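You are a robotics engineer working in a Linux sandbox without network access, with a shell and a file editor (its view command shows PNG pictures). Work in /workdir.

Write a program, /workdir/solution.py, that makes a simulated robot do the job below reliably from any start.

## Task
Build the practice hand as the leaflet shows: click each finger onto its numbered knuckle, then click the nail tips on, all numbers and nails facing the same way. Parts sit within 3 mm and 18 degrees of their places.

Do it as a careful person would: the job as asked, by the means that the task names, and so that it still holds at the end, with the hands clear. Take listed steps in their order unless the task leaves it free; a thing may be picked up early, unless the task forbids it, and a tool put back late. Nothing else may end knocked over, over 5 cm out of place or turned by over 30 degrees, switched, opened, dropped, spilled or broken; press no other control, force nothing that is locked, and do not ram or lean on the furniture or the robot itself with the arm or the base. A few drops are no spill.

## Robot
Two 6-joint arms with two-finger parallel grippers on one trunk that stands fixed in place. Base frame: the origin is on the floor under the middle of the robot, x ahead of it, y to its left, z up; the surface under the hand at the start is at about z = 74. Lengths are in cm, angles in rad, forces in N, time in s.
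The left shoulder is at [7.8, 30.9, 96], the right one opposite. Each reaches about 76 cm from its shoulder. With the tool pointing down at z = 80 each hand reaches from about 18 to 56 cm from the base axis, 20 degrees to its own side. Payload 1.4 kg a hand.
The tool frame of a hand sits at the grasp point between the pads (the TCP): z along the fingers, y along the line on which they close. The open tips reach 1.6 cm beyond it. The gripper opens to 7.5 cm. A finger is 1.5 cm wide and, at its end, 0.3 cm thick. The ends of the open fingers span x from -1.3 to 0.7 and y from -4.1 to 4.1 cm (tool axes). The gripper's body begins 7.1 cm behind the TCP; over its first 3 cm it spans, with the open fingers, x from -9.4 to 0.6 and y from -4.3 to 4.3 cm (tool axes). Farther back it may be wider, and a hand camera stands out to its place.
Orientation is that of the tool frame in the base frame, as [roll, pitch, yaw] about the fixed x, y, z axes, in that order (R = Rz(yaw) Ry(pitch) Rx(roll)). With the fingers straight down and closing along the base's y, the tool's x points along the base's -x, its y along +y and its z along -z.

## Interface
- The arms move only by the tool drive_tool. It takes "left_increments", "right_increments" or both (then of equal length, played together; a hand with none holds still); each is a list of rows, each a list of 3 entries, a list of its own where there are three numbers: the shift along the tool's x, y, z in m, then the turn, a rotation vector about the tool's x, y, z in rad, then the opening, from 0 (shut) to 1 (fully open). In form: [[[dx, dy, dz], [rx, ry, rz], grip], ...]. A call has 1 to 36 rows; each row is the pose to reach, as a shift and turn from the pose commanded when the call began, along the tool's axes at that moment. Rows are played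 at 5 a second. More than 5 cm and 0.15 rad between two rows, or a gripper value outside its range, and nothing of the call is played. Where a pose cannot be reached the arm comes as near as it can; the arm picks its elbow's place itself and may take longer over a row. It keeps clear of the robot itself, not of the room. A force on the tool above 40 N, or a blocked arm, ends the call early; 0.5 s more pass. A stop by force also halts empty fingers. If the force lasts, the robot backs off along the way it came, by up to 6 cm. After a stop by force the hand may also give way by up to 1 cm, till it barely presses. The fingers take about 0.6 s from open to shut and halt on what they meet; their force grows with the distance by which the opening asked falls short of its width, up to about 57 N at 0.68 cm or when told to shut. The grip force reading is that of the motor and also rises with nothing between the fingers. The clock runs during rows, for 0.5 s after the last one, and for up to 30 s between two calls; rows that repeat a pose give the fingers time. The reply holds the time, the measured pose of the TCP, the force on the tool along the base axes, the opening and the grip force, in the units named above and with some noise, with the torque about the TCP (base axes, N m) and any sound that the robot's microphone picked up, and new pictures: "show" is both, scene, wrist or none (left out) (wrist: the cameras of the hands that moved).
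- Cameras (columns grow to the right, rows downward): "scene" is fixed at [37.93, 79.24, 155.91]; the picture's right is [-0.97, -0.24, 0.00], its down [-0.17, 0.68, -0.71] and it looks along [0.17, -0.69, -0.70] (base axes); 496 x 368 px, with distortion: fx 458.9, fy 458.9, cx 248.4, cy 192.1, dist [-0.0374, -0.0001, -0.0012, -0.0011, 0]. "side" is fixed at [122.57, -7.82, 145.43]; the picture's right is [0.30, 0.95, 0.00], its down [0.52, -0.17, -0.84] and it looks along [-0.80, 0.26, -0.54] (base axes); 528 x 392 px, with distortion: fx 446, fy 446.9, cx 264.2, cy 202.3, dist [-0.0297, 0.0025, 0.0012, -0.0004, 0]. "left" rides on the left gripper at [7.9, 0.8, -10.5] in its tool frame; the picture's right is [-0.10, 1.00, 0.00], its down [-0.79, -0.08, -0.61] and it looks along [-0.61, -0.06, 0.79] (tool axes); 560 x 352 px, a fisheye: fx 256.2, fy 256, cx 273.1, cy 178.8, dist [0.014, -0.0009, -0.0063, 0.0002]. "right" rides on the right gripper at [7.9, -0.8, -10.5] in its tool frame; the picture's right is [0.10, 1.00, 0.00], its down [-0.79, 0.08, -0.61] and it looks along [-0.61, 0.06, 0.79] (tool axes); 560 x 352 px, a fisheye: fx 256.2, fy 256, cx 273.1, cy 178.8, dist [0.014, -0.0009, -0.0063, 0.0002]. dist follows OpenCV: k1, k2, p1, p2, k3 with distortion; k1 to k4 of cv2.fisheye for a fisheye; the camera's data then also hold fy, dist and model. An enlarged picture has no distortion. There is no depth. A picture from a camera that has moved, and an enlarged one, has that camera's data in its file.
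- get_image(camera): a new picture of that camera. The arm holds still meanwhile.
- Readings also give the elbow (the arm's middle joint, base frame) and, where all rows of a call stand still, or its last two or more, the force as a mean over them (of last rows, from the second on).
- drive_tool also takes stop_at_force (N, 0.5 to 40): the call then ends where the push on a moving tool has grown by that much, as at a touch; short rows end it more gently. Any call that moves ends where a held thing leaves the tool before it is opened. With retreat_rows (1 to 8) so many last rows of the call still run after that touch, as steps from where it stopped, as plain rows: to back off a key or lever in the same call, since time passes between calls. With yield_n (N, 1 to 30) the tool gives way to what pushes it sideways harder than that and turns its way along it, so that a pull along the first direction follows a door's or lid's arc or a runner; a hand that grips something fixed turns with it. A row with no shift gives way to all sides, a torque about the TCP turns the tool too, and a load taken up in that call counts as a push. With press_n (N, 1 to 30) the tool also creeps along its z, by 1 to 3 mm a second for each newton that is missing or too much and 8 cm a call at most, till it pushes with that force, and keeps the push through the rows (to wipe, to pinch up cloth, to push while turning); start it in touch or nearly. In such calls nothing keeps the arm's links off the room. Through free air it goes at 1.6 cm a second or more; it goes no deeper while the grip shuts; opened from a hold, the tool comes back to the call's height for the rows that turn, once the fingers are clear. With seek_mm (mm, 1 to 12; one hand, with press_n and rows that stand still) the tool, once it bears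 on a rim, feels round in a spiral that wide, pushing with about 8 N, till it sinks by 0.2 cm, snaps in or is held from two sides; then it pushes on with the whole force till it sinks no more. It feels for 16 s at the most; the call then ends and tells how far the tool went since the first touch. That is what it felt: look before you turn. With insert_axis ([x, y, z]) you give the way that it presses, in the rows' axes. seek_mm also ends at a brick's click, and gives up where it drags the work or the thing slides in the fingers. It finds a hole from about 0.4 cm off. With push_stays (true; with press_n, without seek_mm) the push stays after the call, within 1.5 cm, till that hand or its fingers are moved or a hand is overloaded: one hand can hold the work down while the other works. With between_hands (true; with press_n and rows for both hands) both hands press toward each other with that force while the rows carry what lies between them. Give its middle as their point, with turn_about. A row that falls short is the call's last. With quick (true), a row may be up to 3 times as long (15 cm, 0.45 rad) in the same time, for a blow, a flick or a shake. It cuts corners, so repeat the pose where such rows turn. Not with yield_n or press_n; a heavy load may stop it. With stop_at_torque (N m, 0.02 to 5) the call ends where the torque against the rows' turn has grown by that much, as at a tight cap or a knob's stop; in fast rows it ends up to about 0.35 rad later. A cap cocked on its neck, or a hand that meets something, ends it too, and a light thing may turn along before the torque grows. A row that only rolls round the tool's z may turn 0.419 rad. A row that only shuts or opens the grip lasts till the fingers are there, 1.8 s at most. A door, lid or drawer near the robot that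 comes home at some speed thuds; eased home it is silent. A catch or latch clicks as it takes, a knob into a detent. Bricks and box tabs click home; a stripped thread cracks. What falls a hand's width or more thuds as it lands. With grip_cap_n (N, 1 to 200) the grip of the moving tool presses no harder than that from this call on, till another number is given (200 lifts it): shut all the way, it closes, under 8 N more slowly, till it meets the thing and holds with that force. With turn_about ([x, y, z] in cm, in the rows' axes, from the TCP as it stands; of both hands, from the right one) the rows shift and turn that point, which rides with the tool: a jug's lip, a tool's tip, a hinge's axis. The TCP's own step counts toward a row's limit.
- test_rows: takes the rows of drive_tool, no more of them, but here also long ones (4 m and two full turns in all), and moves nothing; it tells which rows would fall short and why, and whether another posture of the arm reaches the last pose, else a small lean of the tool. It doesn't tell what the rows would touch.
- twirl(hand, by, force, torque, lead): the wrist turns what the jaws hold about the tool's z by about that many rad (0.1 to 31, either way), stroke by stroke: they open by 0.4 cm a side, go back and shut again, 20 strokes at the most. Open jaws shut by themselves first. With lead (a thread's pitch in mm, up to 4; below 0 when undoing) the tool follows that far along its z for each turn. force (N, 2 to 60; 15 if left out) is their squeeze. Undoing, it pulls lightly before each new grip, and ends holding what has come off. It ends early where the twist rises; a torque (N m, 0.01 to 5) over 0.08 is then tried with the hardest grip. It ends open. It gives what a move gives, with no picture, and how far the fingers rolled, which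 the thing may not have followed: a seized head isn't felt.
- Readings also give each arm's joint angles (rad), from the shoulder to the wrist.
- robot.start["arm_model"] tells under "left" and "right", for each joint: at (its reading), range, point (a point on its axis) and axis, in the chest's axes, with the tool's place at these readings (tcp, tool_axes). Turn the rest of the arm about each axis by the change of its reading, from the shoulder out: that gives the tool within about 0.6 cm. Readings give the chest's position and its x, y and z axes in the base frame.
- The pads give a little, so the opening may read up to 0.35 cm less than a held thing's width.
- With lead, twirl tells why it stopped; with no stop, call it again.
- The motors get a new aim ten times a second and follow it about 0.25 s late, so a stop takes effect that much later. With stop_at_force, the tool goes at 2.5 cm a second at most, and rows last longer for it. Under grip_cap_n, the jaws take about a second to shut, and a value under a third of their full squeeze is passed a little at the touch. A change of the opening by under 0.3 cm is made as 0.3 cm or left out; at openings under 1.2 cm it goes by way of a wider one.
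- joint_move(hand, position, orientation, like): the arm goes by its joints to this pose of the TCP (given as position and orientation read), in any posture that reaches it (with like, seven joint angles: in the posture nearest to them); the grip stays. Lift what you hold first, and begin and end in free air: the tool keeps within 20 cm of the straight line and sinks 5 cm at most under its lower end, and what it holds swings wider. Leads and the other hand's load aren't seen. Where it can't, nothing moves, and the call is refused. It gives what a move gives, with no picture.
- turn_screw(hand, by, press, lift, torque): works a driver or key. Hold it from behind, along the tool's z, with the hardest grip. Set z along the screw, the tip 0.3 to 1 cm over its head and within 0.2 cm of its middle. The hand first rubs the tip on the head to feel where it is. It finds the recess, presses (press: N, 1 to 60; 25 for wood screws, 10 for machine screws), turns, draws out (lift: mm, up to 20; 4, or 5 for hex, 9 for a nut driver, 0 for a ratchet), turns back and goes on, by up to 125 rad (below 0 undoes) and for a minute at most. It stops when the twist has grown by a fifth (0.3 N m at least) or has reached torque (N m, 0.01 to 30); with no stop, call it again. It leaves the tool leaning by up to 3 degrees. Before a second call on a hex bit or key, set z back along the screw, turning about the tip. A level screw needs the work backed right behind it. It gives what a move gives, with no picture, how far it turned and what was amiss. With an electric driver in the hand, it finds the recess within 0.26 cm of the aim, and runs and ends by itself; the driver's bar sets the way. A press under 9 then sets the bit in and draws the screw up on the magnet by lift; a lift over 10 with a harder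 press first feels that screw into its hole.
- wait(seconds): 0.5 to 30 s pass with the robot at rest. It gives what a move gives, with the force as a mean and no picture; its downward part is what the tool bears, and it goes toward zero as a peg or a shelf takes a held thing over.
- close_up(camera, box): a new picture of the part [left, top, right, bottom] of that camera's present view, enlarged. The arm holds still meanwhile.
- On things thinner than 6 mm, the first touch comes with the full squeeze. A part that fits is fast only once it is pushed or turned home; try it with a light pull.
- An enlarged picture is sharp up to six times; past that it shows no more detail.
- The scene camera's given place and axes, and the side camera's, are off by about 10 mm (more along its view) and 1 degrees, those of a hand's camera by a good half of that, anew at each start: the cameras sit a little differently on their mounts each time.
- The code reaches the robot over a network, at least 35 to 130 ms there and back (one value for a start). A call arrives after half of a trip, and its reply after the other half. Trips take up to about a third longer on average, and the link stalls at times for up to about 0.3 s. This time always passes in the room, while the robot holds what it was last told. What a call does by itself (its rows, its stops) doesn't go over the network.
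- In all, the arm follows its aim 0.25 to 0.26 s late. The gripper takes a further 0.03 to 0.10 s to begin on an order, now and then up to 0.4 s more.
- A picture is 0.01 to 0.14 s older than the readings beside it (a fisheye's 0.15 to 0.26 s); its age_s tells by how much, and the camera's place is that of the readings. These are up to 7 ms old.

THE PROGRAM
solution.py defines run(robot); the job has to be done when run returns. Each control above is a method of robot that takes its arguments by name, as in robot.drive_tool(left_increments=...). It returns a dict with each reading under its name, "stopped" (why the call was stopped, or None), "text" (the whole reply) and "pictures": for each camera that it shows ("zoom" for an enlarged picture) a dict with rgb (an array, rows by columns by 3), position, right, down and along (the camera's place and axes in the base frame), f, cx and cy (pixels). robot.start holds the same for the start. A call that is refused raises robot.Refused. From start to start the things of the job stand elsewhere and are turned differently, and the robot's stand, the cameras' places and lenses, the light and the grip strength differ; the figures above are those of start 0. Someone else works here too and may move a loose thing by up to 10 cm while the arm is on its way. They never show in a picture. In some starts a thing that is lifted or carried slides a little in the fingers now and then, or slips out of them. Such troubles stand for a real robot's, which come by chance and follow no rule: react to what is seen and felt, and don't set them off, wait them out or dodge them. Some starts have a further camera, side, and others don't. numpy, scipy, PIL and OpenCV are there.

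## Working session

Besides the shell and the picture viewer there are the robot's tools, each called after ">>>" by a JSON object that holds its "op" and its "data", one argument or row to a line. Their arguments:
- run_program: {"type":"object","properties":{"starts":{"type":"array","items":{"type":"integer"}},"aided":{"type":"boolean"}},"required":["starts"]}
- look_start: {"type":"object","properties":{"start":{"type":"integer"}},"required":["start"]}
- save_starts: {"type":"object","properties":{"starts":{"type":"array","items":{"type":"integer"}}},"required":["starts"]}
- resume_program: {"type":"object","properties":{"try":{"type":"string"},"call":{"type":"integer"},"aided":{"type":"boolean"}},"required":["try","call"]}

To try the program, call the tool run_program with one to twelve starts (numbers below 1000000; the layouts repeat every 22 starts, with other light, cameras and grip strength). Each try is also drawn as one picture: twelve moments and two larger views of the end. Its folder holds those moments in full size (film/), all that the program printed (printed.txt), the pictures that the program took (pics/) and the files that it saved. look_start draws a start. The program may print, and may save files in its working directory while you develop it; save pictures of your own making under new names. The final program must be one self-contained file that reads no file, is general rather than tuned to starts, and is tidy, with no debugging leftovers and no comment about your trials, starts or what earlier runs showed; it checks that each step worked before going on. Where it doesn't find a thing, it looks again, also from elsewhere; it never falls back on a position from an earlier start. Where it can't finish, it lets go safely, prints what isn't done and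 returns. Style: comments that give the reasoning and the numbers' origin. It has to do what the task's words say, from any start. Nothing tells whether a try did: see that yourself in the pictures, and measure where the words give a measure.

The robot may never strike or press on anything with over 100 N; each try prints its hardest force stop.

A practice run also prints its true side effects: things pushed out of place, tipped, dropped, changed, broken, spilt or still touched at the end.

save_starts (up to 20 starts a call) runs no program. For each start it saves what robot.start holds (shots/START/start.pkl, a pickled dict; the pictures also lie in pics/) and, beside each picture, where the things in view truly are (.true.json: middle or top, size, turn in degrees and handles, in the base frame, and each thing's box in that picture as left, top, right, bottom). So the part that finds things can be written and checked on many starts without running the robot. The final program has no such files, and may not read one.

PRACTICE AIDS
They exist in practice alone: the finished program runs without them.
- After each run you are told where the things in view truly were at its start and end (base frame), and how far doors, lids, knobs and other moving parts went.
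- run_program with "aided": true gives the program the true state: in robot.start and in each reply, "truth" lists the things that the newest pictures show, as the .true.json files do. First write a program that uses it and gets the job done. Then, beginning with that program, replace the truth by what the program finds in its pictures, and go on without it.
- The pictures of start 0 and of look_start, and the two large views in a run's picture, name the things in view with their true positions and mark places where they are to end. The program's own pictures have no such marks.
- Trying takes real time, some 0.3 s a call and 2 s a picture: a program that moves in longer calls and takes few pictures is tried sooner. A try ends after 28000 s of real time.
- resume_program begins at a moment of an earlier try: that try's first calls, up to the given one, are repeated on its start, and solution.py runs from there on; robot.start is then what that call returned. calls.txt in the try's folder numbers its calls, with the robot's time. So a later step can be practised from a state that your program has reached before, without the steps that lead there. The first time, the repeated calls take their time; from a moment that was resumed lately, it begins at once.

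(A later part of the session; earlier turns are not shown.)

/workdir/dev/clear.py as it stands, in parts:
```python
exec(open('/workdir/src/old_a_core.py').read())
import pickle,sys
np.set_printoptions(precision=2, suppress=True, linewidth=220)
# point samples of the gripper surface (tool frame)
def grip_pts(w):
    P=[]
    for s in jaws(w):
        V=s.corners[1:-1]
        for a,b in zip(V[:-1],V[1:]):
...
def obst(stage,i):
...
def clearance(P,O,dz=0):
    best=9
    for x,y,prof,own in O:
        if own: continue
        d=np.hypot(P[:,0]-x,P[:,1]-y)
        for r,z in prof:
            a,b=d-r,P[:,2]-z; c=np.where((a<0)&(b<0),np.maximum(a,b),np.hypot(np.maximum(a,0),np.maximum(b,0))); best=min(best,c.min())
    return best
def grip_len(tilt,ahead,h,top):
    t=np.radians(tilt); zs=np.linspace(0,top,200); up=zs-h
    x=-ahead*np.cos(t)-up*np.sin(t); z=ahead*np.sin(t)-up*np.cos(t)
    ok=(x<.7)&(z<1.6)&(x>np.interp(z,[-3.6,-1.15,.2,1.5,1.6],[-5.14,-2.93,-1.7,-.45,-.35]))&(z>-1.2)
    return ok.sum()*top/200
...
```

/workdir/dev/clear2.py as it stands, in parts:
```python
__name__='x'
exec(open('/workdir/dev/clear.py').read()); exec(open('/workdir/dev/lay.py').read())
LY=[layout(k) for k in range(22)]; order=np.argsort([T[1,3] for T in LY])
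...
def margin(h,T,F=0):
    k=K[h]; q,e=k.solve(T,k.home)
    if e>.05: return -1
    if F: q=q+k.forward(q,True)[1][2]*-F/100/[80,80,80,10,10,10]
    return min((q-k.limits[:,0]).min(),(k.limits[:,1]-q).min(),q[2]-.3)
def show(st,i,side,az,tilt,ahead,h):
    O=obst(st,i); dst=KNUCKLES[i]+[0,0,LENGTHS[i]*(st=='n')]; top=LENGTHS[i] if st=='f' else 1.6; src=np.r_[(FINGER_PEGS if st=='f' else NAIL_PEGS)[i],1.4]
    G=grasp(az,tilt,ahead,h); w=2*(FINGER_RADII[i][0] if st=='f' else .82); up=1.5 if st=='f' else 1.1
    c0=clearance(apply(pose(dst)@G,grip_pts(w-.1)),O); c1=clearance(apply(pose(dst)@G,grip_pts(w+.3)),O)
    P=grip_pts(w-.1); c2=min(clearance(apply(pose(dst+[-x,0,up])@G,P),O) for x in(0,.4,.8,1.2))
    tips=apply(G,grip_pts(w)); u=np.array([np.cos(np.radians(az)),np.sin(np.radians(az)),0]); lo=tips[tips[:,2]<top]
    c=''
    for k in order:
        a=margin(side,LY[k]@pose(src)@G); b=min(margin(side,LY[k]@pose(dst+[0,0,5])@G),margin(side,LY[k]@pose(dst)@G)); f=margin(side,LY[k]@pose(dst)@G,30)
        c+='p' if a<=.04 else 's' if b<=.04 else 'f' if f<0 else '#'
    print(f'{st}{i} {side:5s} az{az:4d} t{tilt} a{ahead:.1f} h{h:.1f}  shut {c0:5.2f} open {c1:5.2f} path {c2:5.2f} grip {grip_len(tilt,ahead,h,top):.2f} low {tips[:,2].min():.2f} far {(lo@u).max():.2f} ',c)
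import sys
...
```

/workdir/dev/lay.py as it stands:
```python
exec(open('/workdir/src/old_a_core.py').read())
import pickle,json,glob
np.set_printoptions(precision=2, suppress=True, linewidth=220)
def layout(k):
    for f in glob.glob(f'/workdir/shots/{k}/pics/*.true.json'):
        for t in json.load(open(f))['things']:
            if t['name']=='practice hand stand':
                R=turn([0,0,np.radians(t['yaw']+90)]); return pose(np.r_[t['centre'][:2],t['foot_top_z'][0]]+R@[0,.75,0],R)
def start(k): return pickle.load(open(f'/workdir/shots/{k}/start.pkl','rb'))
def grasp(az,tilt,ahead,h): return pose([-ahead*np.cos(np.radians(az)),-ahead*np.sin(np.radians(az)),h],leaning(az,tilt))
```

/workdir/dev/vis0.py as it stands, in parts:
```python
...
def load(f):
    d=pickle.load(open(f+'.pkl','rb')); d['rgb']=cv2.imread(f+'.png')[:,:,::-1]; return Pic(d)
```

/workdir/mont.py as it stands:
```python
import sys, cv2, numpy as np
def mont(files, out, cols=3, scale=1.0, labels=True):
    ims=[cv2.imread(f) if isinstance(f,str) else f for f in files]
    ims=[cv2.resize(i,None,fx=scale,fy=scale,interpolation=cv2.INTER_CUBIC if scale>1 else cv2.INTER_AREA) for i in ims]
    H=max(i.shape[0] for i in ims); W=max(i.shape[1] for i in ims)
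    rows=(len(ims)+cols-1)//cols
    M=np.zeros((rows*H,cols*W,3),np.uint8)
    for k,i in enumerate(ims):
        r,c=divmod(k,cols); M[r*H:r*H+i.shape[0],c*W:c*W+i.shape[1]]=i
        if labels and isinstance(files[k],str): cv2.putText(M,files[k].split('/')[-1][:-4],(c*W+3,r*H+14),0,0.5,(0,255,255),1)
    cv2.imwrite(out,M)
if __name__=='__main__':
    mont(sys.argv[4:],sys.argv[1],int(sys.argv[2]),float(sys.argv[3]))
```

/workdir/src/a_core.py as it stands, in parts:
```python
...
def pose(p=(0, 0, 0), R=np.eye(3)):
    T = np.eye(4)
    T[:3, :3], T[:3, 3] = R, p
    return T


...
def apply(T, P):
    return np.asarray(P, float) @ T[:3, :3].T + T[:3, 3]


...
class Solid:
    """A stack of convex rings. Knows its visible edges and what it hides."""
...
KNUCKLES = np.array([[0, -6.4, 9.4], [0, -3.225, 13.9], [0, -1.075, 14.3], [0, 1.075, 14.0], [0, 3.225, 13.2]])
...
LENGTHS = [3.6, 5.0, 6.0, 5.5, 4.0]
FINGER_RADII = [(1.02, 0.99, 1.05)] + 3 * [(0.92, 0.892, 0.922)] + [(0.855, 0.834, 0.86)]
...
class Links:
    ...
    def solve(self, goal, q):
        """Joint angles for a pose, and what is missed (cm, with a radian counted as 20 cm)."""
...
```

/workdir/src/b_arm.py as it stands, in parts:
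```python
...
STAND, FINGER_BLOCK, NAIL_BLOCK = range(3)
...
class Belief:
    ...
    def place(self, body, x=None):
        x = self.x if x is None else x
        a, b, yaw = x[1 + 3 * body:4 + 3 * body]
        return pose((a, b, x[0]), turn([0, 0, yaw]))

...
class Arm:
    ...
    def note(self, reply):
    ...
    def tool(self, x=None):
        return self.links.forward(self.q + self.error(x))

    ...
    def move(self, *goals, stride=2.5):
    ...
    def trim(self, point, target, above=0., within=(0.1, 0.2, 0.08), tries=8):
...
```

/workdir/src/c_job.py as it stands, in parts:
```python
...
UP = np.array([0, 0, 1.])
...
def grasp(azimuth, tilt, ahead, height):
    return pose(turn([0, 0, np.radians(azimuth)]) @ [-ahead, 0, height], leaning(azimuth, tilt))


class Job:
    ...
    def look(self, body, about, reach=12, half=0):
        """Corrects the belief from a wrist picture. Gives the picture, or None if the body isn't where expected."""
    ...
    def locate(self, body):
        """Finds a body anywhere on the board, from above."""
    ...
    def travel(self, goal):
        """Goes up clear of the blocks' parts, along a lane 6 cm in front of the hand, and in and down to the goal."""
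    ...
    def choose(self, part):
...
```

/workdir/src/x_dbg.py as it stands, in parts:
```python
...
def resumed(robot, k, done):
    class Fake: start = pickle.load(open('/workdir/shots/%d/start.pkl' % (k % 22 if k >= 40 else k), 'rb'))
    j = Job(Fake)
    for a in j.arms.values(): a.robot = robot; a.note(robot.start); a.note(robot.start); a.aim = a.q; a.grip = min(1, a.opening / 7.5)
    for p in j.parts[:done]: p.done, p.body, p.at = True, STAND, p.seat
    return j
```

>>> {"op": "resume_program", "data": {
  "try": "022_start14",
  "call": 124
}}

```text
start 14: the program ran to its end; ended at 337 s after 103 calls; force stops 0; side effects: none; picture: runs/024_start14/film.png
truly, at the start (base frame, cm): practice hand stand middle [47.0, 11.1, 82.5], turned -92.0 degrees; practice thumb middle [41.3, 31.0, 78.4], turned -92.0 degrees; red nail tip middle [45.5, -11.7, 78.0], turned -92.0 degrees; practice index finger middle [41.1, 24.0, 79.1], turned -92.0 degrees; blue nail tip middle [40.2, -1.0, 78.0], turned -92.0 degrees; practice middle finger middle [47.1, 34.3, 79.6], turned -92.0 degrees; yellow nail tip middle [39.8, -15.0, 78.0], turned -92.0 degrees; practice ring finger middle [41.6, 38.0, 79.3], turned -92.0 degrees; green nail tip middle [40.0, -8.0, 78.0], turned -92.0 degrees; practice little finger middle [46.8, 27.3, 78.6], turned -92.0 degrees; purple nail tip middle [45.7, -4.7, 78.0], turned -92.0 degrees; nail peg block middle [42.9, -8.1, 75.8], turned -92.0 degrees; finger peg block middle [44.1, 30.9, 76.0], turned -92.0 degrees; practice hand board middle [52.0, 11.6, 74.4], turned -92.0 degrees; scrap tray middle [43.5, -32.5, 75.2], turned -90.0 degrees
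truly, at the end (base frame, cm): practice hand stand middle [47.0, 11.1, 82.5], turned -92.0 degrees; practice thumb middle [46.8, 5.4, 86.4], turned -92.0 degrees; red nail tip middle [45.5, -11.7, 78.0], turned -92.0 degrees; practice index finger middle [46.9, 8.6, 91.6], turned -88.0 degrees; blue nail tip middle [40.2, -1.0, 78.0], turned -92.0 degrees; practice middle finger middle [47.0, 10.7, 92.5], turned -90.0 degrees; yellow nail tip middle [39.8, -15.0, 78.0], turned -92.0 degrees; practice ring finger middle [47.0, 12.9, 92.0], turned -92.0 degrees; green nail tip middle [40.0, -8.0, 78.0], turned -92.0 degrees; practice little finger middle [47.1, 15.0, 90.4], turned -91.0 degrees; purple nail tip middle [45.7, -4.7, 78.0], turned -92.0 degrees; finger peg block middle [44.1, 30.9, 76.0], turned -92.0 degrees; practice hand board middle [52.0, 11.6, 74.4], turned -92.0 degrees; practice hand leaflet middle [80.0, 31.0, 87.3], turned -90.0 degrees; scrap tray middle [43.5, -32.5, 75.2], turned -90.0 degrees; nail peg block middle [42.9, -8.1, 75.8], turned -92.0 degrees
0 30 0 True tcp [-0.36  1.82  1.86] model low 0.12 zrow [-0.48 -0.01 -0.88]
0 0 0 True tcp [-0.42  1.97  1.73] model low 0.11 zrow [ 0.03 -0.01 -1.  ]
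45 0 0 True tcp [-0.66  1.83  1.73] model low 0.11 zrow [ 0.03  0.02 -1.  ]
90 0 0 True tcp [-0.5   2.02  1.71] model low 0.11 zrow [ 0.    0.03 -1.  ]
90 -15 0 True tcp [-0.3   1.94  1.81] model low 0.17 zrow [ 0.27  0.02 -0.96]
90 -25 0 True tcp [-0.43  1.79  1.79] model low 0.20 zrow [ 0.44  0.02 -0.9 ]
90 -35 0 True tcp [-0.33  1.72  1.73] model low 0.23 zrow [ 0.59  0.02 -0.81]
90 0 0 True tcp [-0.51  1.84  1.72] model low 0.11 zrow [ 0.01  0.04 -1.  ]
45 0 0 True tcp [-0.41  2.07  1.73] model low 0.12 zrow [ 0.02  0.01 -1.  ]
0 0 -25 True tcp [-0.41  1.94  1.63] model low 0.08 zrow [ 0.03  0.42 -0.91]
0 0 -40 True tcp [-0.51  2.06  1.43] model low 0.06 zrow [ 0.03  0.64 -0.76]
0 10 0 True tcp [-0.32  2.04  1.8 ] model low 0.11 zrow [-0.15 -0.   -0.99]
```

```bash
cd /workdir; R=runs/022_start27; sed -n 136,153p $R/calls.txt | cut -c1-100; ls $R/pics | wc -l; ls $R/pics | grep json | sed -n '40,60p' | tr '\n' ' '; python3 - <<'E'
import json,glob
for f in sorted(glob.glob('/workdir/runs/022_start27/pics/*_left.json')):
    d=json.load(open(f)); 
    if d['position'][1]>52: print(f.split('/')[-1],d['position'],d['along'],d.get('age_s'))
E
```

```text
136 218.1 s drive_tool
137 222.8 s drive_tool
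138 222.8 s get_image
139 225.2 s drive_tool
140 225.2 s get_image
141 226.6 s drive_tool
142 226.6 s get_image
143 227.9 s drive_tool
144 229.2 s drive_tool
145 230.3 s drive_tool
146 231.5 s drive_tool
147 232.7 s drive_tool
148 233.9 s drive_tool
149 235.1 s drive_tool
150 236.3 s drive_tool
151 238.3 s drive_tool
152 238.4 s get_image
153 240.9 s drive_tool
120
172_left.json 183_left.json 186_left.json 187_zoom.json 189_zoom.json 199_zoom.json 210_zoom.json 225_zoom.json 235_zoom.json 246_zoom.json 261_zoom.json 270_zoom.json 285_zoom.json 296_zoom.json 306_zoom.json 321_zoom.json 331_zoom.json 341_zoom.json 356_zoom.json 366_zoom.json 376_zoom.json 089_left.json [48.57, 54.45, 88.85] [0.5885, -0.7903, -0.1704] 0.214
091_left.json [48.5, 54.42, 82.25] [0.5858, -0.7928, -0.1685] 0.238
099_left.json [48.39, 54.21, 81.75] [0.5801, -0.7962, -0.1721] 0.214
101_left.json [48.42, 54.24, 81.77] [0.5805, -0.796, -0.1717] 0.242
122_left.json [49.0, 61.62, 87.29] [0.548, -0.8208, -0.1614] 0.233
124_left.json [49.22, 61.89, 83.99] [0.5436, -0.8236, -0.1618] 0.223
134_left.json [48.89, 61.75, 83.09] [0.543, -0.8239, -0.1621] 0.227
142_left.json [48.83, 61.8, 83.33] [0.5494, -0.82, -0.1605] 0.235
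167_left.json [44.81, 66.38, 87.42] [0.4659, -0.8765, -0.1214] 0.222
170_left.json [44.69, 66.5, 82.43] [0.4661, -0.8777, -0.1112] 0.227
172_left.json [44.69, 66.17, 82.59] [0.46, -0.8811, -0.11] 0.214
183_left.json [44.97, 66.07, 82.75] [0.4579, -0.8816, -0.1141] 0.213
```

```bash
cd /workdir; R=runs/022_start27; python3 mont.py pics/a.png 2 1.5 $R/v138_look.jpg $R/v140_look.jpg $R/v142_look.jpg $R/v152_look.jpg; grep -h "look [12] {} " runs/022*/log.txt runs/021*/log.txt | sed 's/.*corr \[//; s/\].*//' | python3 -c "
import sys,numpy as np
a=np.array([[float(v) for v in l.split()] for l in sys.stdin]); print(len(a),a.std(0),np.sort(abs(a).max(1))[-15:])"; sed -n '/PICK mid/,/picked/p' $R/log.txt | cut -c16-170
```

```text
283 [0.06856125 0.09616617 0.05049837] [0.21 0.22 0.22 0.23 0.25 0.27 0.28 0.28 0.29 0.32 0.32 0.34 0.43 0.44
 0.53]
 PICK middle finger
 #97   move left 5 to [56.38 50.88 85.88] miss [-0.19 -0.3  -1.03] [ 0.7  0.2 -0.9]
 #98  look 1 {'reach': 40} q 0.75 corr [ 0.21  0.1  -0.01] 
 #99   move left 2 to [56.23 50.77 81.04] miss [0.2  0.05 0.55] [-0.2 -0.1  0.4]
 #100  look 1 {} q 0.73 corr [ 0.01 -0.08 -0.05] 
    trim False 8 [ 0.21 -0.03  0.5 ] -> [-0.18 -0.09 -0.44] [[-6.0, 7.0], [-22.0, 22.0], [-19.0, 14.0]]
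 #109  look 1 {} q 0.68 corr [ 0.02 -0.08 -0.02] 
    trim True 5 [-0.16 -0.17 -0.45] -> [-0.06 -0.12 -0.17] [[-6.0, 7.0], [-8.0, 22.0], [-34.0, 14.0]]
 #116  look 1 {} q 0.60 corr [-0.    0.03  0.01] 
 #117   move left 1 to [56.14 50.64 82.87] miss [ 0.01  0.01 -0.01] [ 0.   0.  -0.1]
 picked True left 1.62 [ 2.62 -0.02  4.15]
```

View /workdir/pics/a.png

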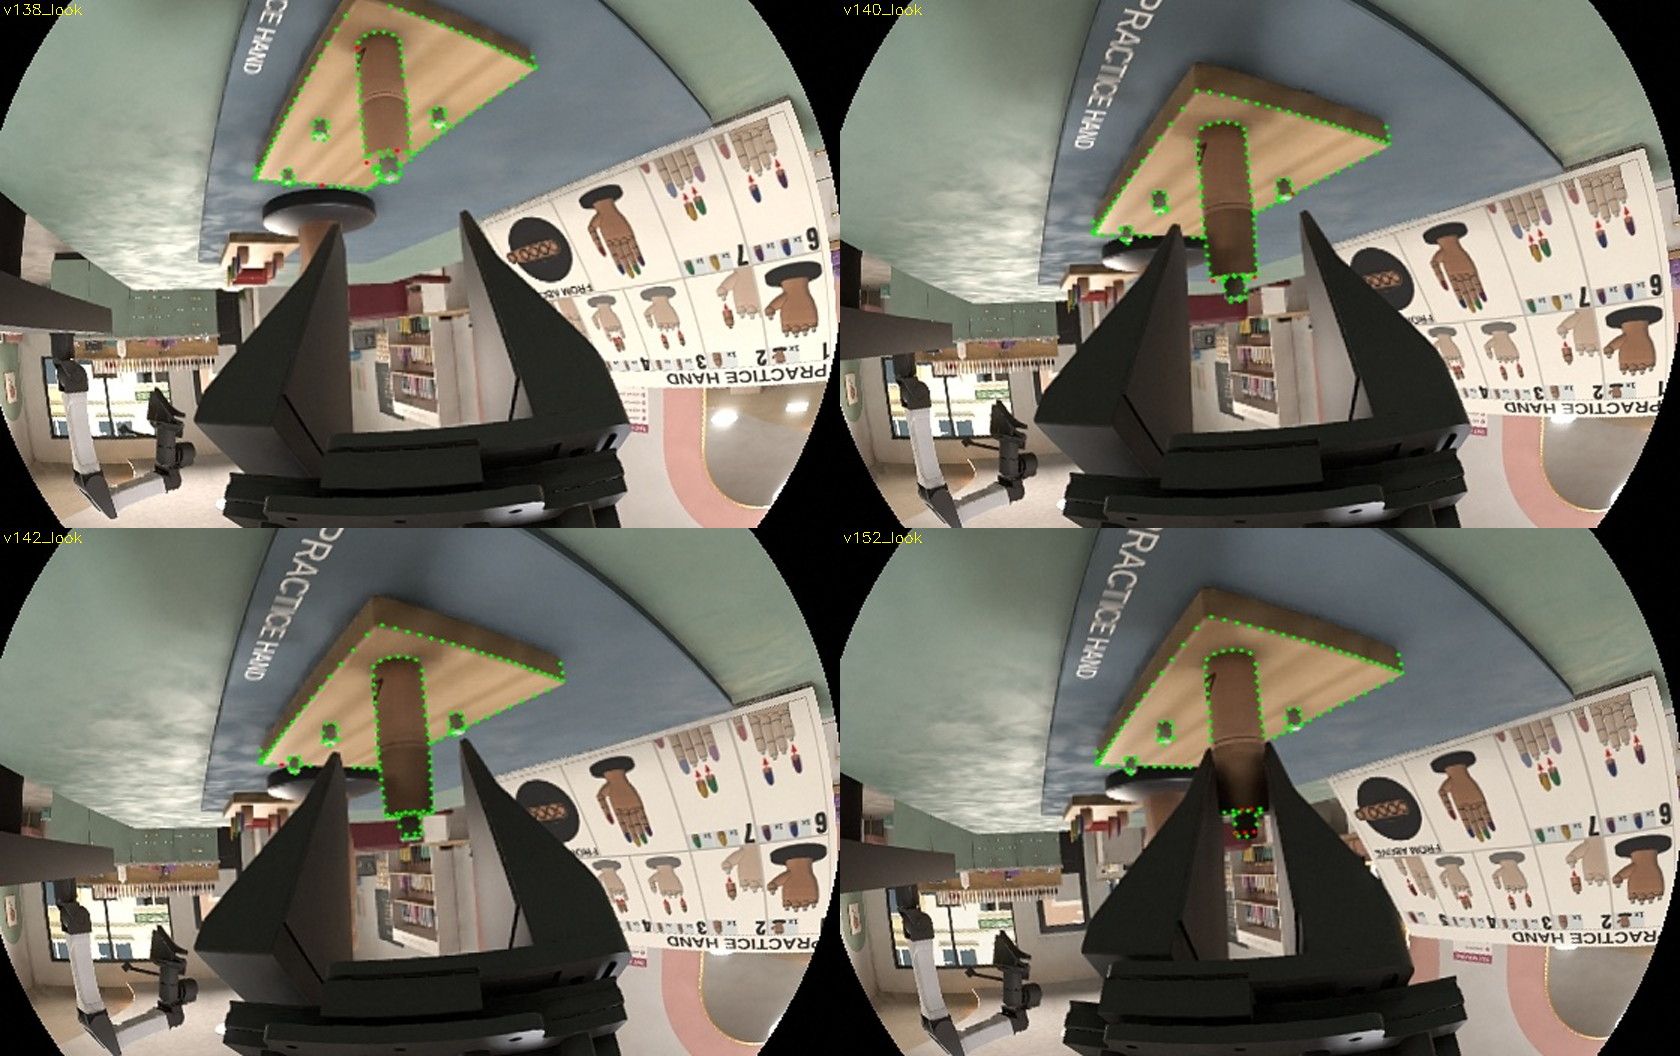

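```bash
cd /workdir; sed -n '/#194/,$p' runs/022_start6/log.txt | grep -v "look" | cut -c16-150 | sed 's/\[\[.*//; s/loose.*BASE/BASE/' | head -48
```

```text
      hold 0.71 0.73 [0.01 0.01 0.01] [-0.  -0.2] BASE [-0.79  0.52  1.18] [5.  5.8 0.6]
 #195   move left 1 to [49.81  4.49 97.54] miss [-0.73  0.23 -0.36] [ 0.8  2.2 -0.9]
    trim False 8 [-0.8   0.3   0.42] -> [-0.75  0.46 -0.34] 
      hold 0.71 0.70 [ 0.01 -0.    0.01] [-0.2 -0.1] BASE [-0.79  0.44  0.41] [5.4 8.4 1.3]
 #205   move left 1 to [49.8   4.49 97.54] miss [-0.73  0.25 -1.35] [ 1.1  3.1 -0.4]
    trim False 8 [-0.82  0.35 -0.58] -> [-0.85  0.49 -0.13] 
 #214    lower 0.17 base [-1.36  0.57 -0.02] [-5.1, 1.3, 0.2]
 #215    press 6.0 base [-3.51  1.76 -3.18] [-6.8, 3.7, -3.0]
 #217   move left 1 to [45.52  6.86 97.54] miss [-0.76  0.28 -0.9 ] [ 0.9  3.1 -0.9]
      hold 0.72 0.72 [ 0.01 -0.01  0.01] [-0.1 -0.1] BASE [-5.13  2.71  0.74] [2.2 2.2 0.3]
 #219   move left 1 to [49.79  4.51 97.55] miss [-1.59  0.99 -1.27] [ 2.4  4.6 -2.5]
    trim False 8 [-1.79  1.11 -0.51] -> [-0.54  0.47 -0.06] 
      hold 0.70 0.69 [0.01 0.   0.01] [-0.1 -0.1] BASE [-0.68  0.42  0.63] [6.7 8.9 1.3]
 #229   move left 1 to [49.82  4.48 97.54] miss [-0.62  0.19 -1.  ] [ 0.9  2.7 -0.8]
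    trim False 8 [-0.71  0.27 -0.23] -> [-0.81  0.43 -0.18] 
      hold 0.71 0.71 [0.01 0.   0.02] [-0.2 -0.2] BASE [-0.71  0.34  0.68] [6.5 6.2 1.3]
 #239   move left 1 to [49.82  4.47 97.54] miss [-0.9   0.14 -1.43] [ 1.4  3.  -1.3]
    trim False 8 [-1.01  0.22 -0.65] -> [-0.74  0.48 -0.2 ] 
 #248    lower 0.1 base [-0.84  0.46  0.3 ] [-2.6, 1.2, 1.5]
 #249    press 6.0 base [-1.11  0.48 -0.06] [4.3, -2.8, 9.1]
 #251   move left 1 to [48.56  4.94 97.54] miss [-0.68  0.24 -1.01] [ 1.2  2.9 -1. ]
      hold 0.72 0.72 [ 0.01 -0.01  0.01] [-0.3 -0. ] BASE [-2.01  0.91  0.56] [1.9 2.7 0.4]
 #253   move left 1 to [49.82  4.48 97.54] miss [-0.28  0.34 -0.73] [ 0.4  1.9 -0.9]
    trim False 8 [-0.34  0.4   0.05] -> [-0.28  0.28 -0.08] 
 #262    lower 0.22 base [-0.27  0.25  0.66] [-0.7, -0.2, 5.1]
 #263    press 6.0 base [-0.24  0.28  0.65] [4.4, -1.4, 9.6]
 #264    press 9.0 base [-0.31  0.33  0.59] [-7.1, 3.7, 3.9]
 #265    press 13.0 base [-0.35  0.33  0.58] [-6.5, 2.6, 3.9]
 #266    press 15.0 base [-0.3   0.31  0.63] [-1.7, -0.4, 4.4]
 #267    press 21.0 base [-0.32  0.34  0.61] [-6.6, 3.4, 1.1]
 #268    press 27.0 base [-0.33  0.38  0.59] [-7.4, 3.6, 0.9]
 #269    press 31.0 base [-0.3   0.37  0.54] [-8.2, 4.2, 1.7]
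 #270 STOPPED stopped in row 10 (left hand): the arm was blocked; the commanded pose is now the measured one
 #270    press 35.0 base [ 0.12 -0.04  0.63] [-1.6, 1.2, 1.7]
 #272   move left 1 to [49.85  4.53 97.54] miss [-0.54  0.25 -0.98] [ 0.9  2.1 -0.7]
      hold 0.68 0.69 [ 0.02 -0.    0.02] [-0.5 -0.3] BASE [-0.59  0.3   0.6 ] [ 1.2  1.6 -0.2]
 #274   move left 1 to [49.8   4.49 97.54] miss [-0.53  0.39 -0.52] [ 1.   1.8 -0.5]
    trim False 8 [-0.6   0.44  0.26] -> [-0.48  0.47 -0.11] 
 #283    lower 0.19 base [-0.91  0.58  0.3 ] [-5.0, 1.8, 0.1]
 #284    press 6.0 base [-3.03  1.76 -2.54] [-3.6, 1.8, -0.3]
 #286   move left 1 to [46.2   6.59 97.54] miss [-0.73  0.3  -0.8 ] [ 1.4  2.8 -0.8]
      hold 0.69 0.72 [ 0.03 -0.03  0.01] [-0.5 -0.4] BASE [-4.44  2.37  0.81] [1.9 2.4 0.1]
 #288   move left 1 to [49.79  4.52 97.55] miss [-0.91  0.61 -0.81] [ 1.9  2.7 -1.6]
    trim False 8 [-1.05  0.68 -0.04] -> [-0.71  0.45  0.1 ] 
      hold 0.68 0.69 [ 0.03 -0.01  0.02] [-0.5 -0.4] BASE [-0.89  0.34  0.86] [5.1 8.1 0. ]
 #298   move left 1 to [49.81  4.49 97.55] miss [-0.75  0.34 -0.99] [ 1.3  2.7 -0.9]
    trim False 8 [-0.85  0.42 -0.21] -> [-0.53  0.37 -0.14] 
      hold 0.66 0.68 [ 0.03 -0.    0.02] [-0.6 -0.5] BASE [-0.54  0.34  0.64] [4.9 5.9 0.1]
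```

```bash
cd /workdir; grep -B1 "PICK mid" runs/022_start27/log.txt | cut -c1-60;  grep -B1 "PICK ring" runs/022_start39/log.txt | cut -c1-60; cat > src/e13.py <<'E'

def run(robot):
    j = resumed(robot, 27, 3); j.locate(STAND); j.locate(FINGER_BLOCK); part = j.parts[3]; G = j.choose(part); arm = j.arm; B = FINGER_BLOCK
    goal = lambda up: j.belief.place(B) @ pose(part.at + up * UP) @ G
    old = Arm.steer
    def steer(s, aims):
        q0 = s.q; r = old(s, aims); q1 = s.q; p1 = s.read[:3, 3]
        s.note(robot.wait(seconds=.5)); q2 = s.q; s.note(robot.wait(seconds=.5))
        print('  n', len(aims), 'first', ((aims[0] - q0) * 1e3)[:3].round(), 'last', ((aims[-1] - q0) * 1e3)[:3].round(), 'moved', ((q1 - q0) * 1e3)[:3].round(), 'then', ((q2 - q1) * 1e3)[:3].round(), ((s.q - q2) * 1e3)[:3].round(), 'err', s.tool()[:3, 3] - goal(0)[:3, 3])
        return r
    Arm.steer = steer
    arm.grip = 4.2 / 7.5; j.travel(goal(5)); j.look(B, part.at + 2 * UP, reach=40)
    for _ in range(2):
        arm.move(goal(5), goal(0), stride=1.2); print('q', arm.q); j.look(B, part.at + 2 * UP)
        print(arm.trim(np.zeros(3), goal(0)[:3, 3], within=(0.15, 0.12, 0.1)))
E
cat src/a_core.py src/b_arm.py src/c_job.py src/x_dbg.py src/e13.py > solution.py
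```

```text
 158.3  240   8 #96   move left 2 to [52.45 31.7  95.18] mis
 158.3  240   8 PICK middle finger
 182.3  272   9 #106   move left 2 to [46.45  4.39 98.52] mi
 182.3  272   9 PICK ring finger
```

>>> {"op": "resume_program", "data": {
  "try": "022_start27",
  "call": 96
}}

```text
start 27: the program ran to its end; ended at 222 s after 48 calls; force stops 0; side effects: none; picture: runs/025_start27/film.png
truly, at the start (base frame, cm): practice hand stand middle [56.1, 27.3, 82.5], turned -93.0 degrees; practice thumb middle [50.8, 47.3, 78.4], turned -93.0 degrees; red nail tip middle [54.3, 4.6, 78.0], turned -93.0 degrees; practice index finger middle [50.4, 40.3, 79.1], turned -93.0 degrees; blue nail tip middle [49.2, 15.3, 78.0], turned -93.0 degrees; practice middle finger middle [56.5, 50.5, 79.6], turned -93.0 degrees; yellow nail tip middle [48.5, 1.3, 78.0], turned -93.0 degrees; practice ring finger middle [51.1, 54.3, 79.3], turned -93.0 degrees; green nail tip middle [48.9, 8.3, 78.0], turned -93.0 degrees; practice little finger middle [56.2, 43.5, 78.6], turned -93.0 degrees; purple nail tip middle [54.6, 11.6, 78.0], turned -93.0 degrees; nail peg block middle [51.7, 8.2, 75.8], turned -93.0 degrees; practice hand board middle [61.1, 27.8, 74.4], turned -93.0 degrees; scrap tray middle [53.5, -17.5, 75.2], turned -90.0 degrees; finger peg block middle [53.5, 47.1, 76.0], turned -93.0 degrees
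truly, at the end (base frame, cm): practice hand stand middle [56.1, 27.3, 82.5], turned -93.0 degrees; practice thumb middle [55.8, 21.6, 86.4], turned -93.0 degrees; red nail tip middle [54.3, 4.6, 78.0], turned -93.0 degrees; practice index finger middle [56.0, 24.8, 91.6], turned -93.0 degrees; blue nail tip middle [49.2, 15.3, 78.0], turned -93.0 degrees; practice middle finger middle [56.4, 50.4, 79.6], turned -93.0 degrees; yellow nail tip middle [48.5, 1.3, 78.0], turned -93.0 degrees; practice ring finger middle [51.0, 54.2, 79.3], turned -93.0 degrees; green nail tip middle [48.9, 8.3, 78.0], turned -93.0 degrees; practice little finger middle [56.3, 31.2, 90.4], turned -92.0 degrees; purple nail tip middle [54.6, 11.6, 78.0], turned -93.0 degrees; finger peg block middle [53.4, 47.0, 76.0], turned -93.0 degrees; practice hand board middle [61.1, 27.8, 74.4], turned -93.0 degrees; practice hand leaflet middle [90.0, 46.0, 87.3], turned -90.0 degrees; nail peg block middle [51.7, 8.2, 75.8], turned -93.0 degrees
  n 26 first [-0.  0. -0.] last [ -978.  1100. -1092.] moved [ -978.  1067. -1042.] then [ -0. -17.  34.] [ 0. -0.  1.] err [-0.32 -0.51  5.29]
  n 10 first [-21. -41.  55.] last [-30. -59. 305.] moved [-34. -61. 295.] then [ 2.  2. -2.] [ 0.  1. -1.] err [-0.05  0.34  0.27]
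q [-0.55  1.19  0.68  1.15  0.83 -1.45]
  n 3 first [ 4. 31.  0.] last [9. 6. 0.] moved [ 4.  4. -2.] then [ 0.  0. -0.] [ 0.  1. -1.] err [-0.28  0.03  0.11]
  n 3 first [  6.  38. -37.] last [  8.  12. -17.] moved [  4.   4. -11.] then [ 0.  1. -1.] [ 0.  2. -4.] err [ 0.02 -0.05  0.18]
  n 3 first [ -0.  32. -19.] last [-0.  7. -3.] moved [-1.  1. -9.] then [-0. -1.  2.] [ 0.  1. -1.] err [ 0.05 -0.03  0.35]
  n 3 first [ -0.  42. -17.] last [-0. 12. -2.] moved [-1.  3. 14.] then [0. 0. 0.] [-0. -1.  1.] err [-0.09 -0.12 -0.19]
  n 3 first [ -0.   5. -21.] last [-0.  5. -5.] moved [-1. -0.  3.] then [-0. -1.  2.] [ 0. -0.  0.] err [ 0.   -0.06 -0.24]
  n 3 first [ -0. -30.  -2.] last [-0. -1. -2.] moved [-0. -1. 14.] then [-0.  1. -3.] [ 0. -0. -0.] err [-0.24 -0.22 -0.54]
  n 3 first [ -0. -34. -33.] last [ -0.  -3. -11.] moved [  2. -13.   6.] then [-0. -0.  0.] [ 0. -1.  1.] err [0.13 0.03 0.02]
  n 3 first [ -0. -25.  27.] last [-0.  2.  4.] moved [-1. -3. 41.] then [ 0. -0.  0.] [ 0. -0.  1.] err [-0.3  -0.24 -0.93]
False
  n 13 first [ -1. -18. -50.] last [ -2.  11. -54.] moved [ -1.  11. -49.] then [ 0. -5.  9.] [ 0.  1. -1.] err [ 0.04 -0.03 -0.21]
q [-0.54  1.2   0.69  1.13  0.83 -1.44]
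  n 3 first [ -3. -32.  17.] last [-7. -2. -2.] moved [-4. -2. 25.] then [ 0. -0. -0.] [-0. -0.  0.] err [-0.13 -0.23 -0.78]
  n 3 first [ -5. -46.  -8.] last [ -6. -13.  -8.] moved [ -3. -32.  37.] then [-0.  3. -6.] [-0.  0. -0.] err [-0.02  0.05 -0.06]
True
```

```bash
cd /workdir; python3 - <<'E'
s=open('dev/clear.py').read()
s=s.replace("import pickle,sys\n","""import pickle,sys
def jaws(opening):
    rings = [(-3.6, -5.14, 0.24, 1.79), (-1.15, -2.93, 0.1, 0.77), (0.2, -1.7, 0.01, 0.53),(1.71, -0.55, 0.01, 0.3)]
    y = opening / 2
    return [Solid([[(back, s * (y + inner), z), (0.7, s * (y + inner), z), (0.7, s * (y + outer), z),
                    (back, s * (y + 0.6 * outer + 0.1), z)] for z, back, inner, outer in rings], boxy=True, skip=[0]) for s in (-1, 1)]
""")
open('dev/clear.py','w').write(s)
s=open('dev/clear2.py').read()
s=s.replace("exec(open('/workdir/dev/clear.py').read()); exec(open('/workdir/dev/lay.py').read())","exec(open('/workdir/dev/lay.py').read()); exec(open('/workdir/dev/clear.py').read())")
s=s.replace("q[2]-.3)","q[2]-.4)")
s=s.replace("        c+='p' if","        el=min(K[side].solve(LY[k]@pose(P_)@G,K[side].home)[0][2] for P_ in(src,dst))\n        c+='p' if").replace("else '#'","else 'e' if el<.85 else '#'")
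open('dev/clear2.py','w').write(s)
E
python3 dev/clear2.py <<'E'
f1 left -20 42 .6 3.7
f4 left -45 42 .7 3.2
f2 left -58 42 .9 4.7
f2 left -58 42 1.05 4.7
f2 left -48 42 1.05 5.0
f2 left -40 45 1.1 5.3
f2 left -35 45 1.1 5.5
f3 left -62 45 .9 5.1
f3 left -62 45 1.1 5.0
f3 left -66 45 1.1 5.0
f3 left -54 45 1.1 5.0
f3 left -54 50 1.15 4.9
n0 right 14 48 .9 1.9
n0 right 30 48 .9 1.9
n1 left -68 35 .3 2.1
n1 left -60 35 .3 2.1
n1 right 58 52 .9 1.9
n1 right 58 50 1.05 1.9
n1 right 64 50 1.05 1.9
n1 right 52 50 1.05 1.9
n1 right 52 56 1.1 1.8
n4 left -55 45 .9 1.9
n4 left -58 47 1.0 1.9
n2 left -60 48 .9 1.9
n2 left -60 48 1.0 1.9
n3 left -66 48 .9 1.9
n3 left -66 48 1.0 1.9
n3 left -60 48 1.0 1.9
E
```

```text
f1 left  az -20 t42 a0.6 h3.7  shut  0.79 open  0.67 path  1.97 grip 2.90 low 1.96 far 0.95  ######################
f4 left  az -45 t42 a0.7 h3.2  shut  0.48 open  0.41 path  1.54 grip 2.32 low 1.46 far 0.85  ######################
f2 left  az -58 t42 a0.9 h4.7  shut  0.33 open  0.33 path  0.74 grip 2.64 low 2.96 far 0.65  #####################p
f2 left  az -58 t42 a1.1 h4.7  shut  0.48 open  0.48 path  0.85 grip 2.52 low 2.96 far 0.50  #####################p
f2 left  az -48 t42 a1.1 h5.0  shut  0.29 open  0.26 path  0.80 grip 2.22 low 3.26 far 0.50  #####################e
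f2 left  az -40 t45 a1.1 h5.3  shut  0.17 open  0.09 path  0.87 grip 1.86 low 3.60 far 0.50  ######################
f2 left  az -35 t45 a1.1 h5.5  shut  0.14 open  0.08 path  0.95 grip 1.68 low 3.80 far 0.50  ######################
f3 left  az -62 t45 a0.9 h5.1  shut  0.32 open  0.32 path  0.36 grip 1.76 low 3.40 far 0.70  #####################p
f3 left  az -62 t45 a1.1 h5.0  shut  0.32 open  0.32 path  0.56 grip 1.68 low 3.30 far 0.50  #####################p
f3 left  az -66 t45 a1.1 h5.0  shut  0.37 open  0.39 path  0.63 grip 1.68 low 3.30 far 0.50  #####################p
f3 left  az -54 t45 a1.1 h5.0  shut  0.21 open  0.21 path  0.41 grip 1.68 low 3.30 far 0.50  #####################e
f3 left  az -54 t50 a1.1 h4.9  shut  0.14 open  0.14 path  0.39 grip 1.73 low 3.26 far 0.51  #####################e
n0 right az  14 t48 a0.9 h1.9  shut  0.84 open  0.67 path  0.99 grip 1.09 low 0.24 far 0.74  ###################ess
n0 right az  30 t48 a0.9 h1.9  shut  0.95 open  0.78 path  0.98 grip 1.09 low 0.24 far 0.74  ####################es
n1 left  az -68 t35 a0.3 h2.1  shut  0.34 open  0.38 path  0.75 grip 1.14 low 0.30 far 1.15  s####################s
n1 left  az -60 t35 a0.3 h2.1  shut  0.23 open  0.23 path  0.65 grip 1.14 low 0.30 far 1.15  ######################
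n1 right az  58 t52 a0.9 h1.9  shut  0.20 open  0.20 path  0.70 grip 1.14 low 0.30 far 0.79  ##################ssss
n1 right az  58 t50 a1.1 h1.9  shut  0.37 open  0.37 path  0.86 grip 0.94 low 0.26 far 0.61  ##############s##sssss
n1 right az  64 t50 a1.1 h1.9  shut  0.48 open  0.48 path  0.97 grip 0.94 low 0.26 far 0.61  #############sse#sssss
n1 right az  52 t50 a1.1 h1.9  shut  0.27 open  0.24 path  0.76 grip 0.94 low 0.26 far 0.61  ##############s###ssss
n1 right az  52 t56 a1.1 h1.8  shut  0.26 open  0.23 path  0.77 grip 1.03 low 0.26 far 0.63  ####################ss
n4 left  az -55 t45 a0.9 h1.9  shut  0.20 open  0.18 path  0.24 grip 1.06 low 0.20 far 0.70  ######################
n4 left  az -58 t47 a1.0 h1.9  shut  0.32 open  0.32 path  0.36 grip 0.98 low 0.22 far 0.63  ######################
n2 left  az -60 t48 a0.9 h1.9  shut  0.29 open  0.20 path  0.52 grip 1.09 low 0.24 far 0.74  e#####################
n2 left  az -60 t48 a1.0 h1.9  shut  0.37 open  0.30 path  0.60 grip 0.98 low 0.24 far 0.64  e#####################
n3 left  az -66 t48 a0.9 h1.9  shut  0.35 open  0.32 path  0.35 grip 1.09 low 0.24 far 0.74  #####################s
n3 left  az -66 t48 a1.0 h1.9  shut  0.45 open  0.42 path  0.45 grip 0.98 low 0.24 far 0.64  #####################s
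n3 left  az -60 t48 a1.0 h1.9  shut  0.33 open  0.30 path  0.37 grip 0.98 low 0.24 far 0.64  ######################
```

```bash
cd /workdir; cat > dev/opt.py <<'E'
import sys,io
_in=sys.stdin.read(); sys.stdin=io.StringIO('')
exec(open('/workdir/dev/clear2.py').read())
for l in _in.splitlines():
    a=l.split(); st,i,side=a[0][0],int(a[0][1]),a[1]; gmin=float(a[2]); far0=float(a[3])
    O=obst(st,i); dst=KNUCKLES[i]+[0,0,LENGTHS[i]*(st=='n')]; top=LENGTHS[i] if st=='f' else 1.6; w=2*(FINGER_RADII[i][0] if st=='f' else .82)
    P=grip_pts(w-.1)[::3]; P1=grip_pts(w+.3)[::3]
    for az in map(int,a[4:]):
        best=[]
        for tilt in (36,39,42,45,48,51,54):
            for h in (np.arange(top-1.5,top+.3,.1) if st=='f' else np.arange(1.7,2.35,.05)):
                tips=apply(grasp(0,tilt,0,h),P); far=tips[tips[:,2]<top][:,0].max(); ahead=round((far-far0)*20)/20
                G=grasp(az,tilt,ahead,h)
                if grip_len(tilt,ahead,h,top)<gmin or tips[:,2].min()<.2: continue
                best.append((round(min(clearance(apply(pose(dst)@G,Q),O) for Q in(P,P1)),2),-abs(tilt-45),tilt,ahead,h))
        show(st,i,side,az,*max(best)[2:])
E
sed -i 's/a{ahead:.1f} h{h:.1f}/a{ahead:.2f} h{h:.2f}/' dev/clear2.py
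python3 dev/opt.py <<'E'
f2 left 1.5 .52 -60 -50 -45
f3 left 1.35 .52 -70 -66 -62 -54 -50
n1 right .95 .6 64 58 52
n4 left .95 .6 -70 -64 -58
n2 left .95 .6 -68 -62
n3 left .95 .6 -70 -66 -60
E
```

```text
f2 left  az -60 t54 a1.20 h5.50  shut  0.62 open  0.62 path  1.42 grip 1.59 low 3.93 far 0.51  #####################p
f2 left  az -50 t51 a1.15 h5.60  shut  0.47 open  0.45 path  1.27 grip 1.53 low 3.98 far 0.53  #####################e
f2 left  az -45 t51 a1.15 h5.60  shut  0.42 open  0.38 path  1.20 grip 1.53 low 3.98 far 0.53  ######################
f3 left  az -70 t42 a1.05 h5.30  shut  0.63 open  0.68 path  0.68 grip 1.40 low 3.56 far 0.50  #####################p
f3 left  az -66 t45 a1.10 h5.30  shut  0.58 open  0.60 path  0.63 grip 1.38 low 3.60 far 0.50  #####################p
f3 left  az -62 t45 a1.10 h5.30  shut  0.52 open  0.52 path  0.56 grip 1.38 low 3.60 far 0.50  #####################p
f3 left  az -54 t45 a1.10 h5.30  shut  0.37 open  0.36 path  0.41 grip 1.38 low 3.60 far 0.50  #####################e
f3 left  az -50 t45 a1.10 h5.30  shut  0.29 open  0.27 path  0.33 grip 1.38 low 3.60 far 0.50  #####################e
n1 right az  64 t54 a1.10 h1.85  shut  0.49 open  0.49 path  0.98 grip 0.96 low 0.28 far 0.61  ##################ssss
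n1 right az  58 t54 a1.10 h1.85  shut  0.38 open  0.38 path  0.88 grip 0.96 low 0.28 far 0.61  ####################ss
n1 right az  52 t54 a1.10 h1.85  shut  0.28 open  0.25 path  0.78 grip 0.96 low 0.28 far 0.61  ####################ss
n4 left  az -70 t54 a1.10 h1.85  shut  0.54 open  0.56 path  0.58 grip 0.96 low 0.28 far 0.61  #####################s
n4 left  az -64 t54 a1.10 h1.85  shut  0.45 open  0.46 path  0.49 grip 0.96 low 0.28 far 0.61  ######################
n4 left  az -58 t54 a1.10 h1.85  shut  0.35 open  0.35 path  0.39 grip 0.96 low 0.28 far 0.61  ######################
n2 left  az -68 t54 a1.10 h1.85  shut  0.51 open  0.49 path  0.77 grip 0.96 low 0.28 far 0.61  ######################
n2 left  az -62 t54 a1.10 h1.85  shut  0.42 open  0.37 path  0.68 grip 0.96 low 0.28 far 0.61  ######################
n3 left  az -70 t54 a1.10 h1.85  shut  0.51 open  0.54 path  0.54 grip 0.96 low 0.28 far 0.61  #####################s
n3 left  az -66 t54 a1.10 h1.85  shut  0.38 open  0.45 path  0.48 grip 0.96 low 0.28 far 0.61  ######################
n3 left  az -60 t54 a1.10 h1.85  shut  0.21 open  0.33 path  0.40 grip 0.96 low 0.28 far 0.61  ######################
```

```bash
cd /workdir; R=runs/022_start16; grep -n "hold 0.[23]" -B1 $R/log.txt | cut -c1-60; python3 mont.py pics/a.png 3 1 $(grep "hold 0.[23]" -B1 $R/log.txt | grep -o "#[0-9]*" | tr -d '#' | while read n; do printf "$R/v%03d_hold.jpg " $n; done)
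```

```text
130- 214.0  296  12 #128  look 0 {'reach': 16, 'half': 85} q
131: 214.0  296  12      hold 0.35 0.34 [-0.02 -0.    0.01] 
--
237- 403.3  610  19 #236  look 0 {'reach': 16, 'half': 85} q
238: 403.3  610  19      hold 0.24 0.53 [0.01 0.02 0.05] [-0
--
263- 447.8  695  20 #260  look 0 {'reach': 16, 'half': 85} q
264: 447.8  695  20      hold 0.31 0.58 [0.03 0.01 0.11] [-0
```

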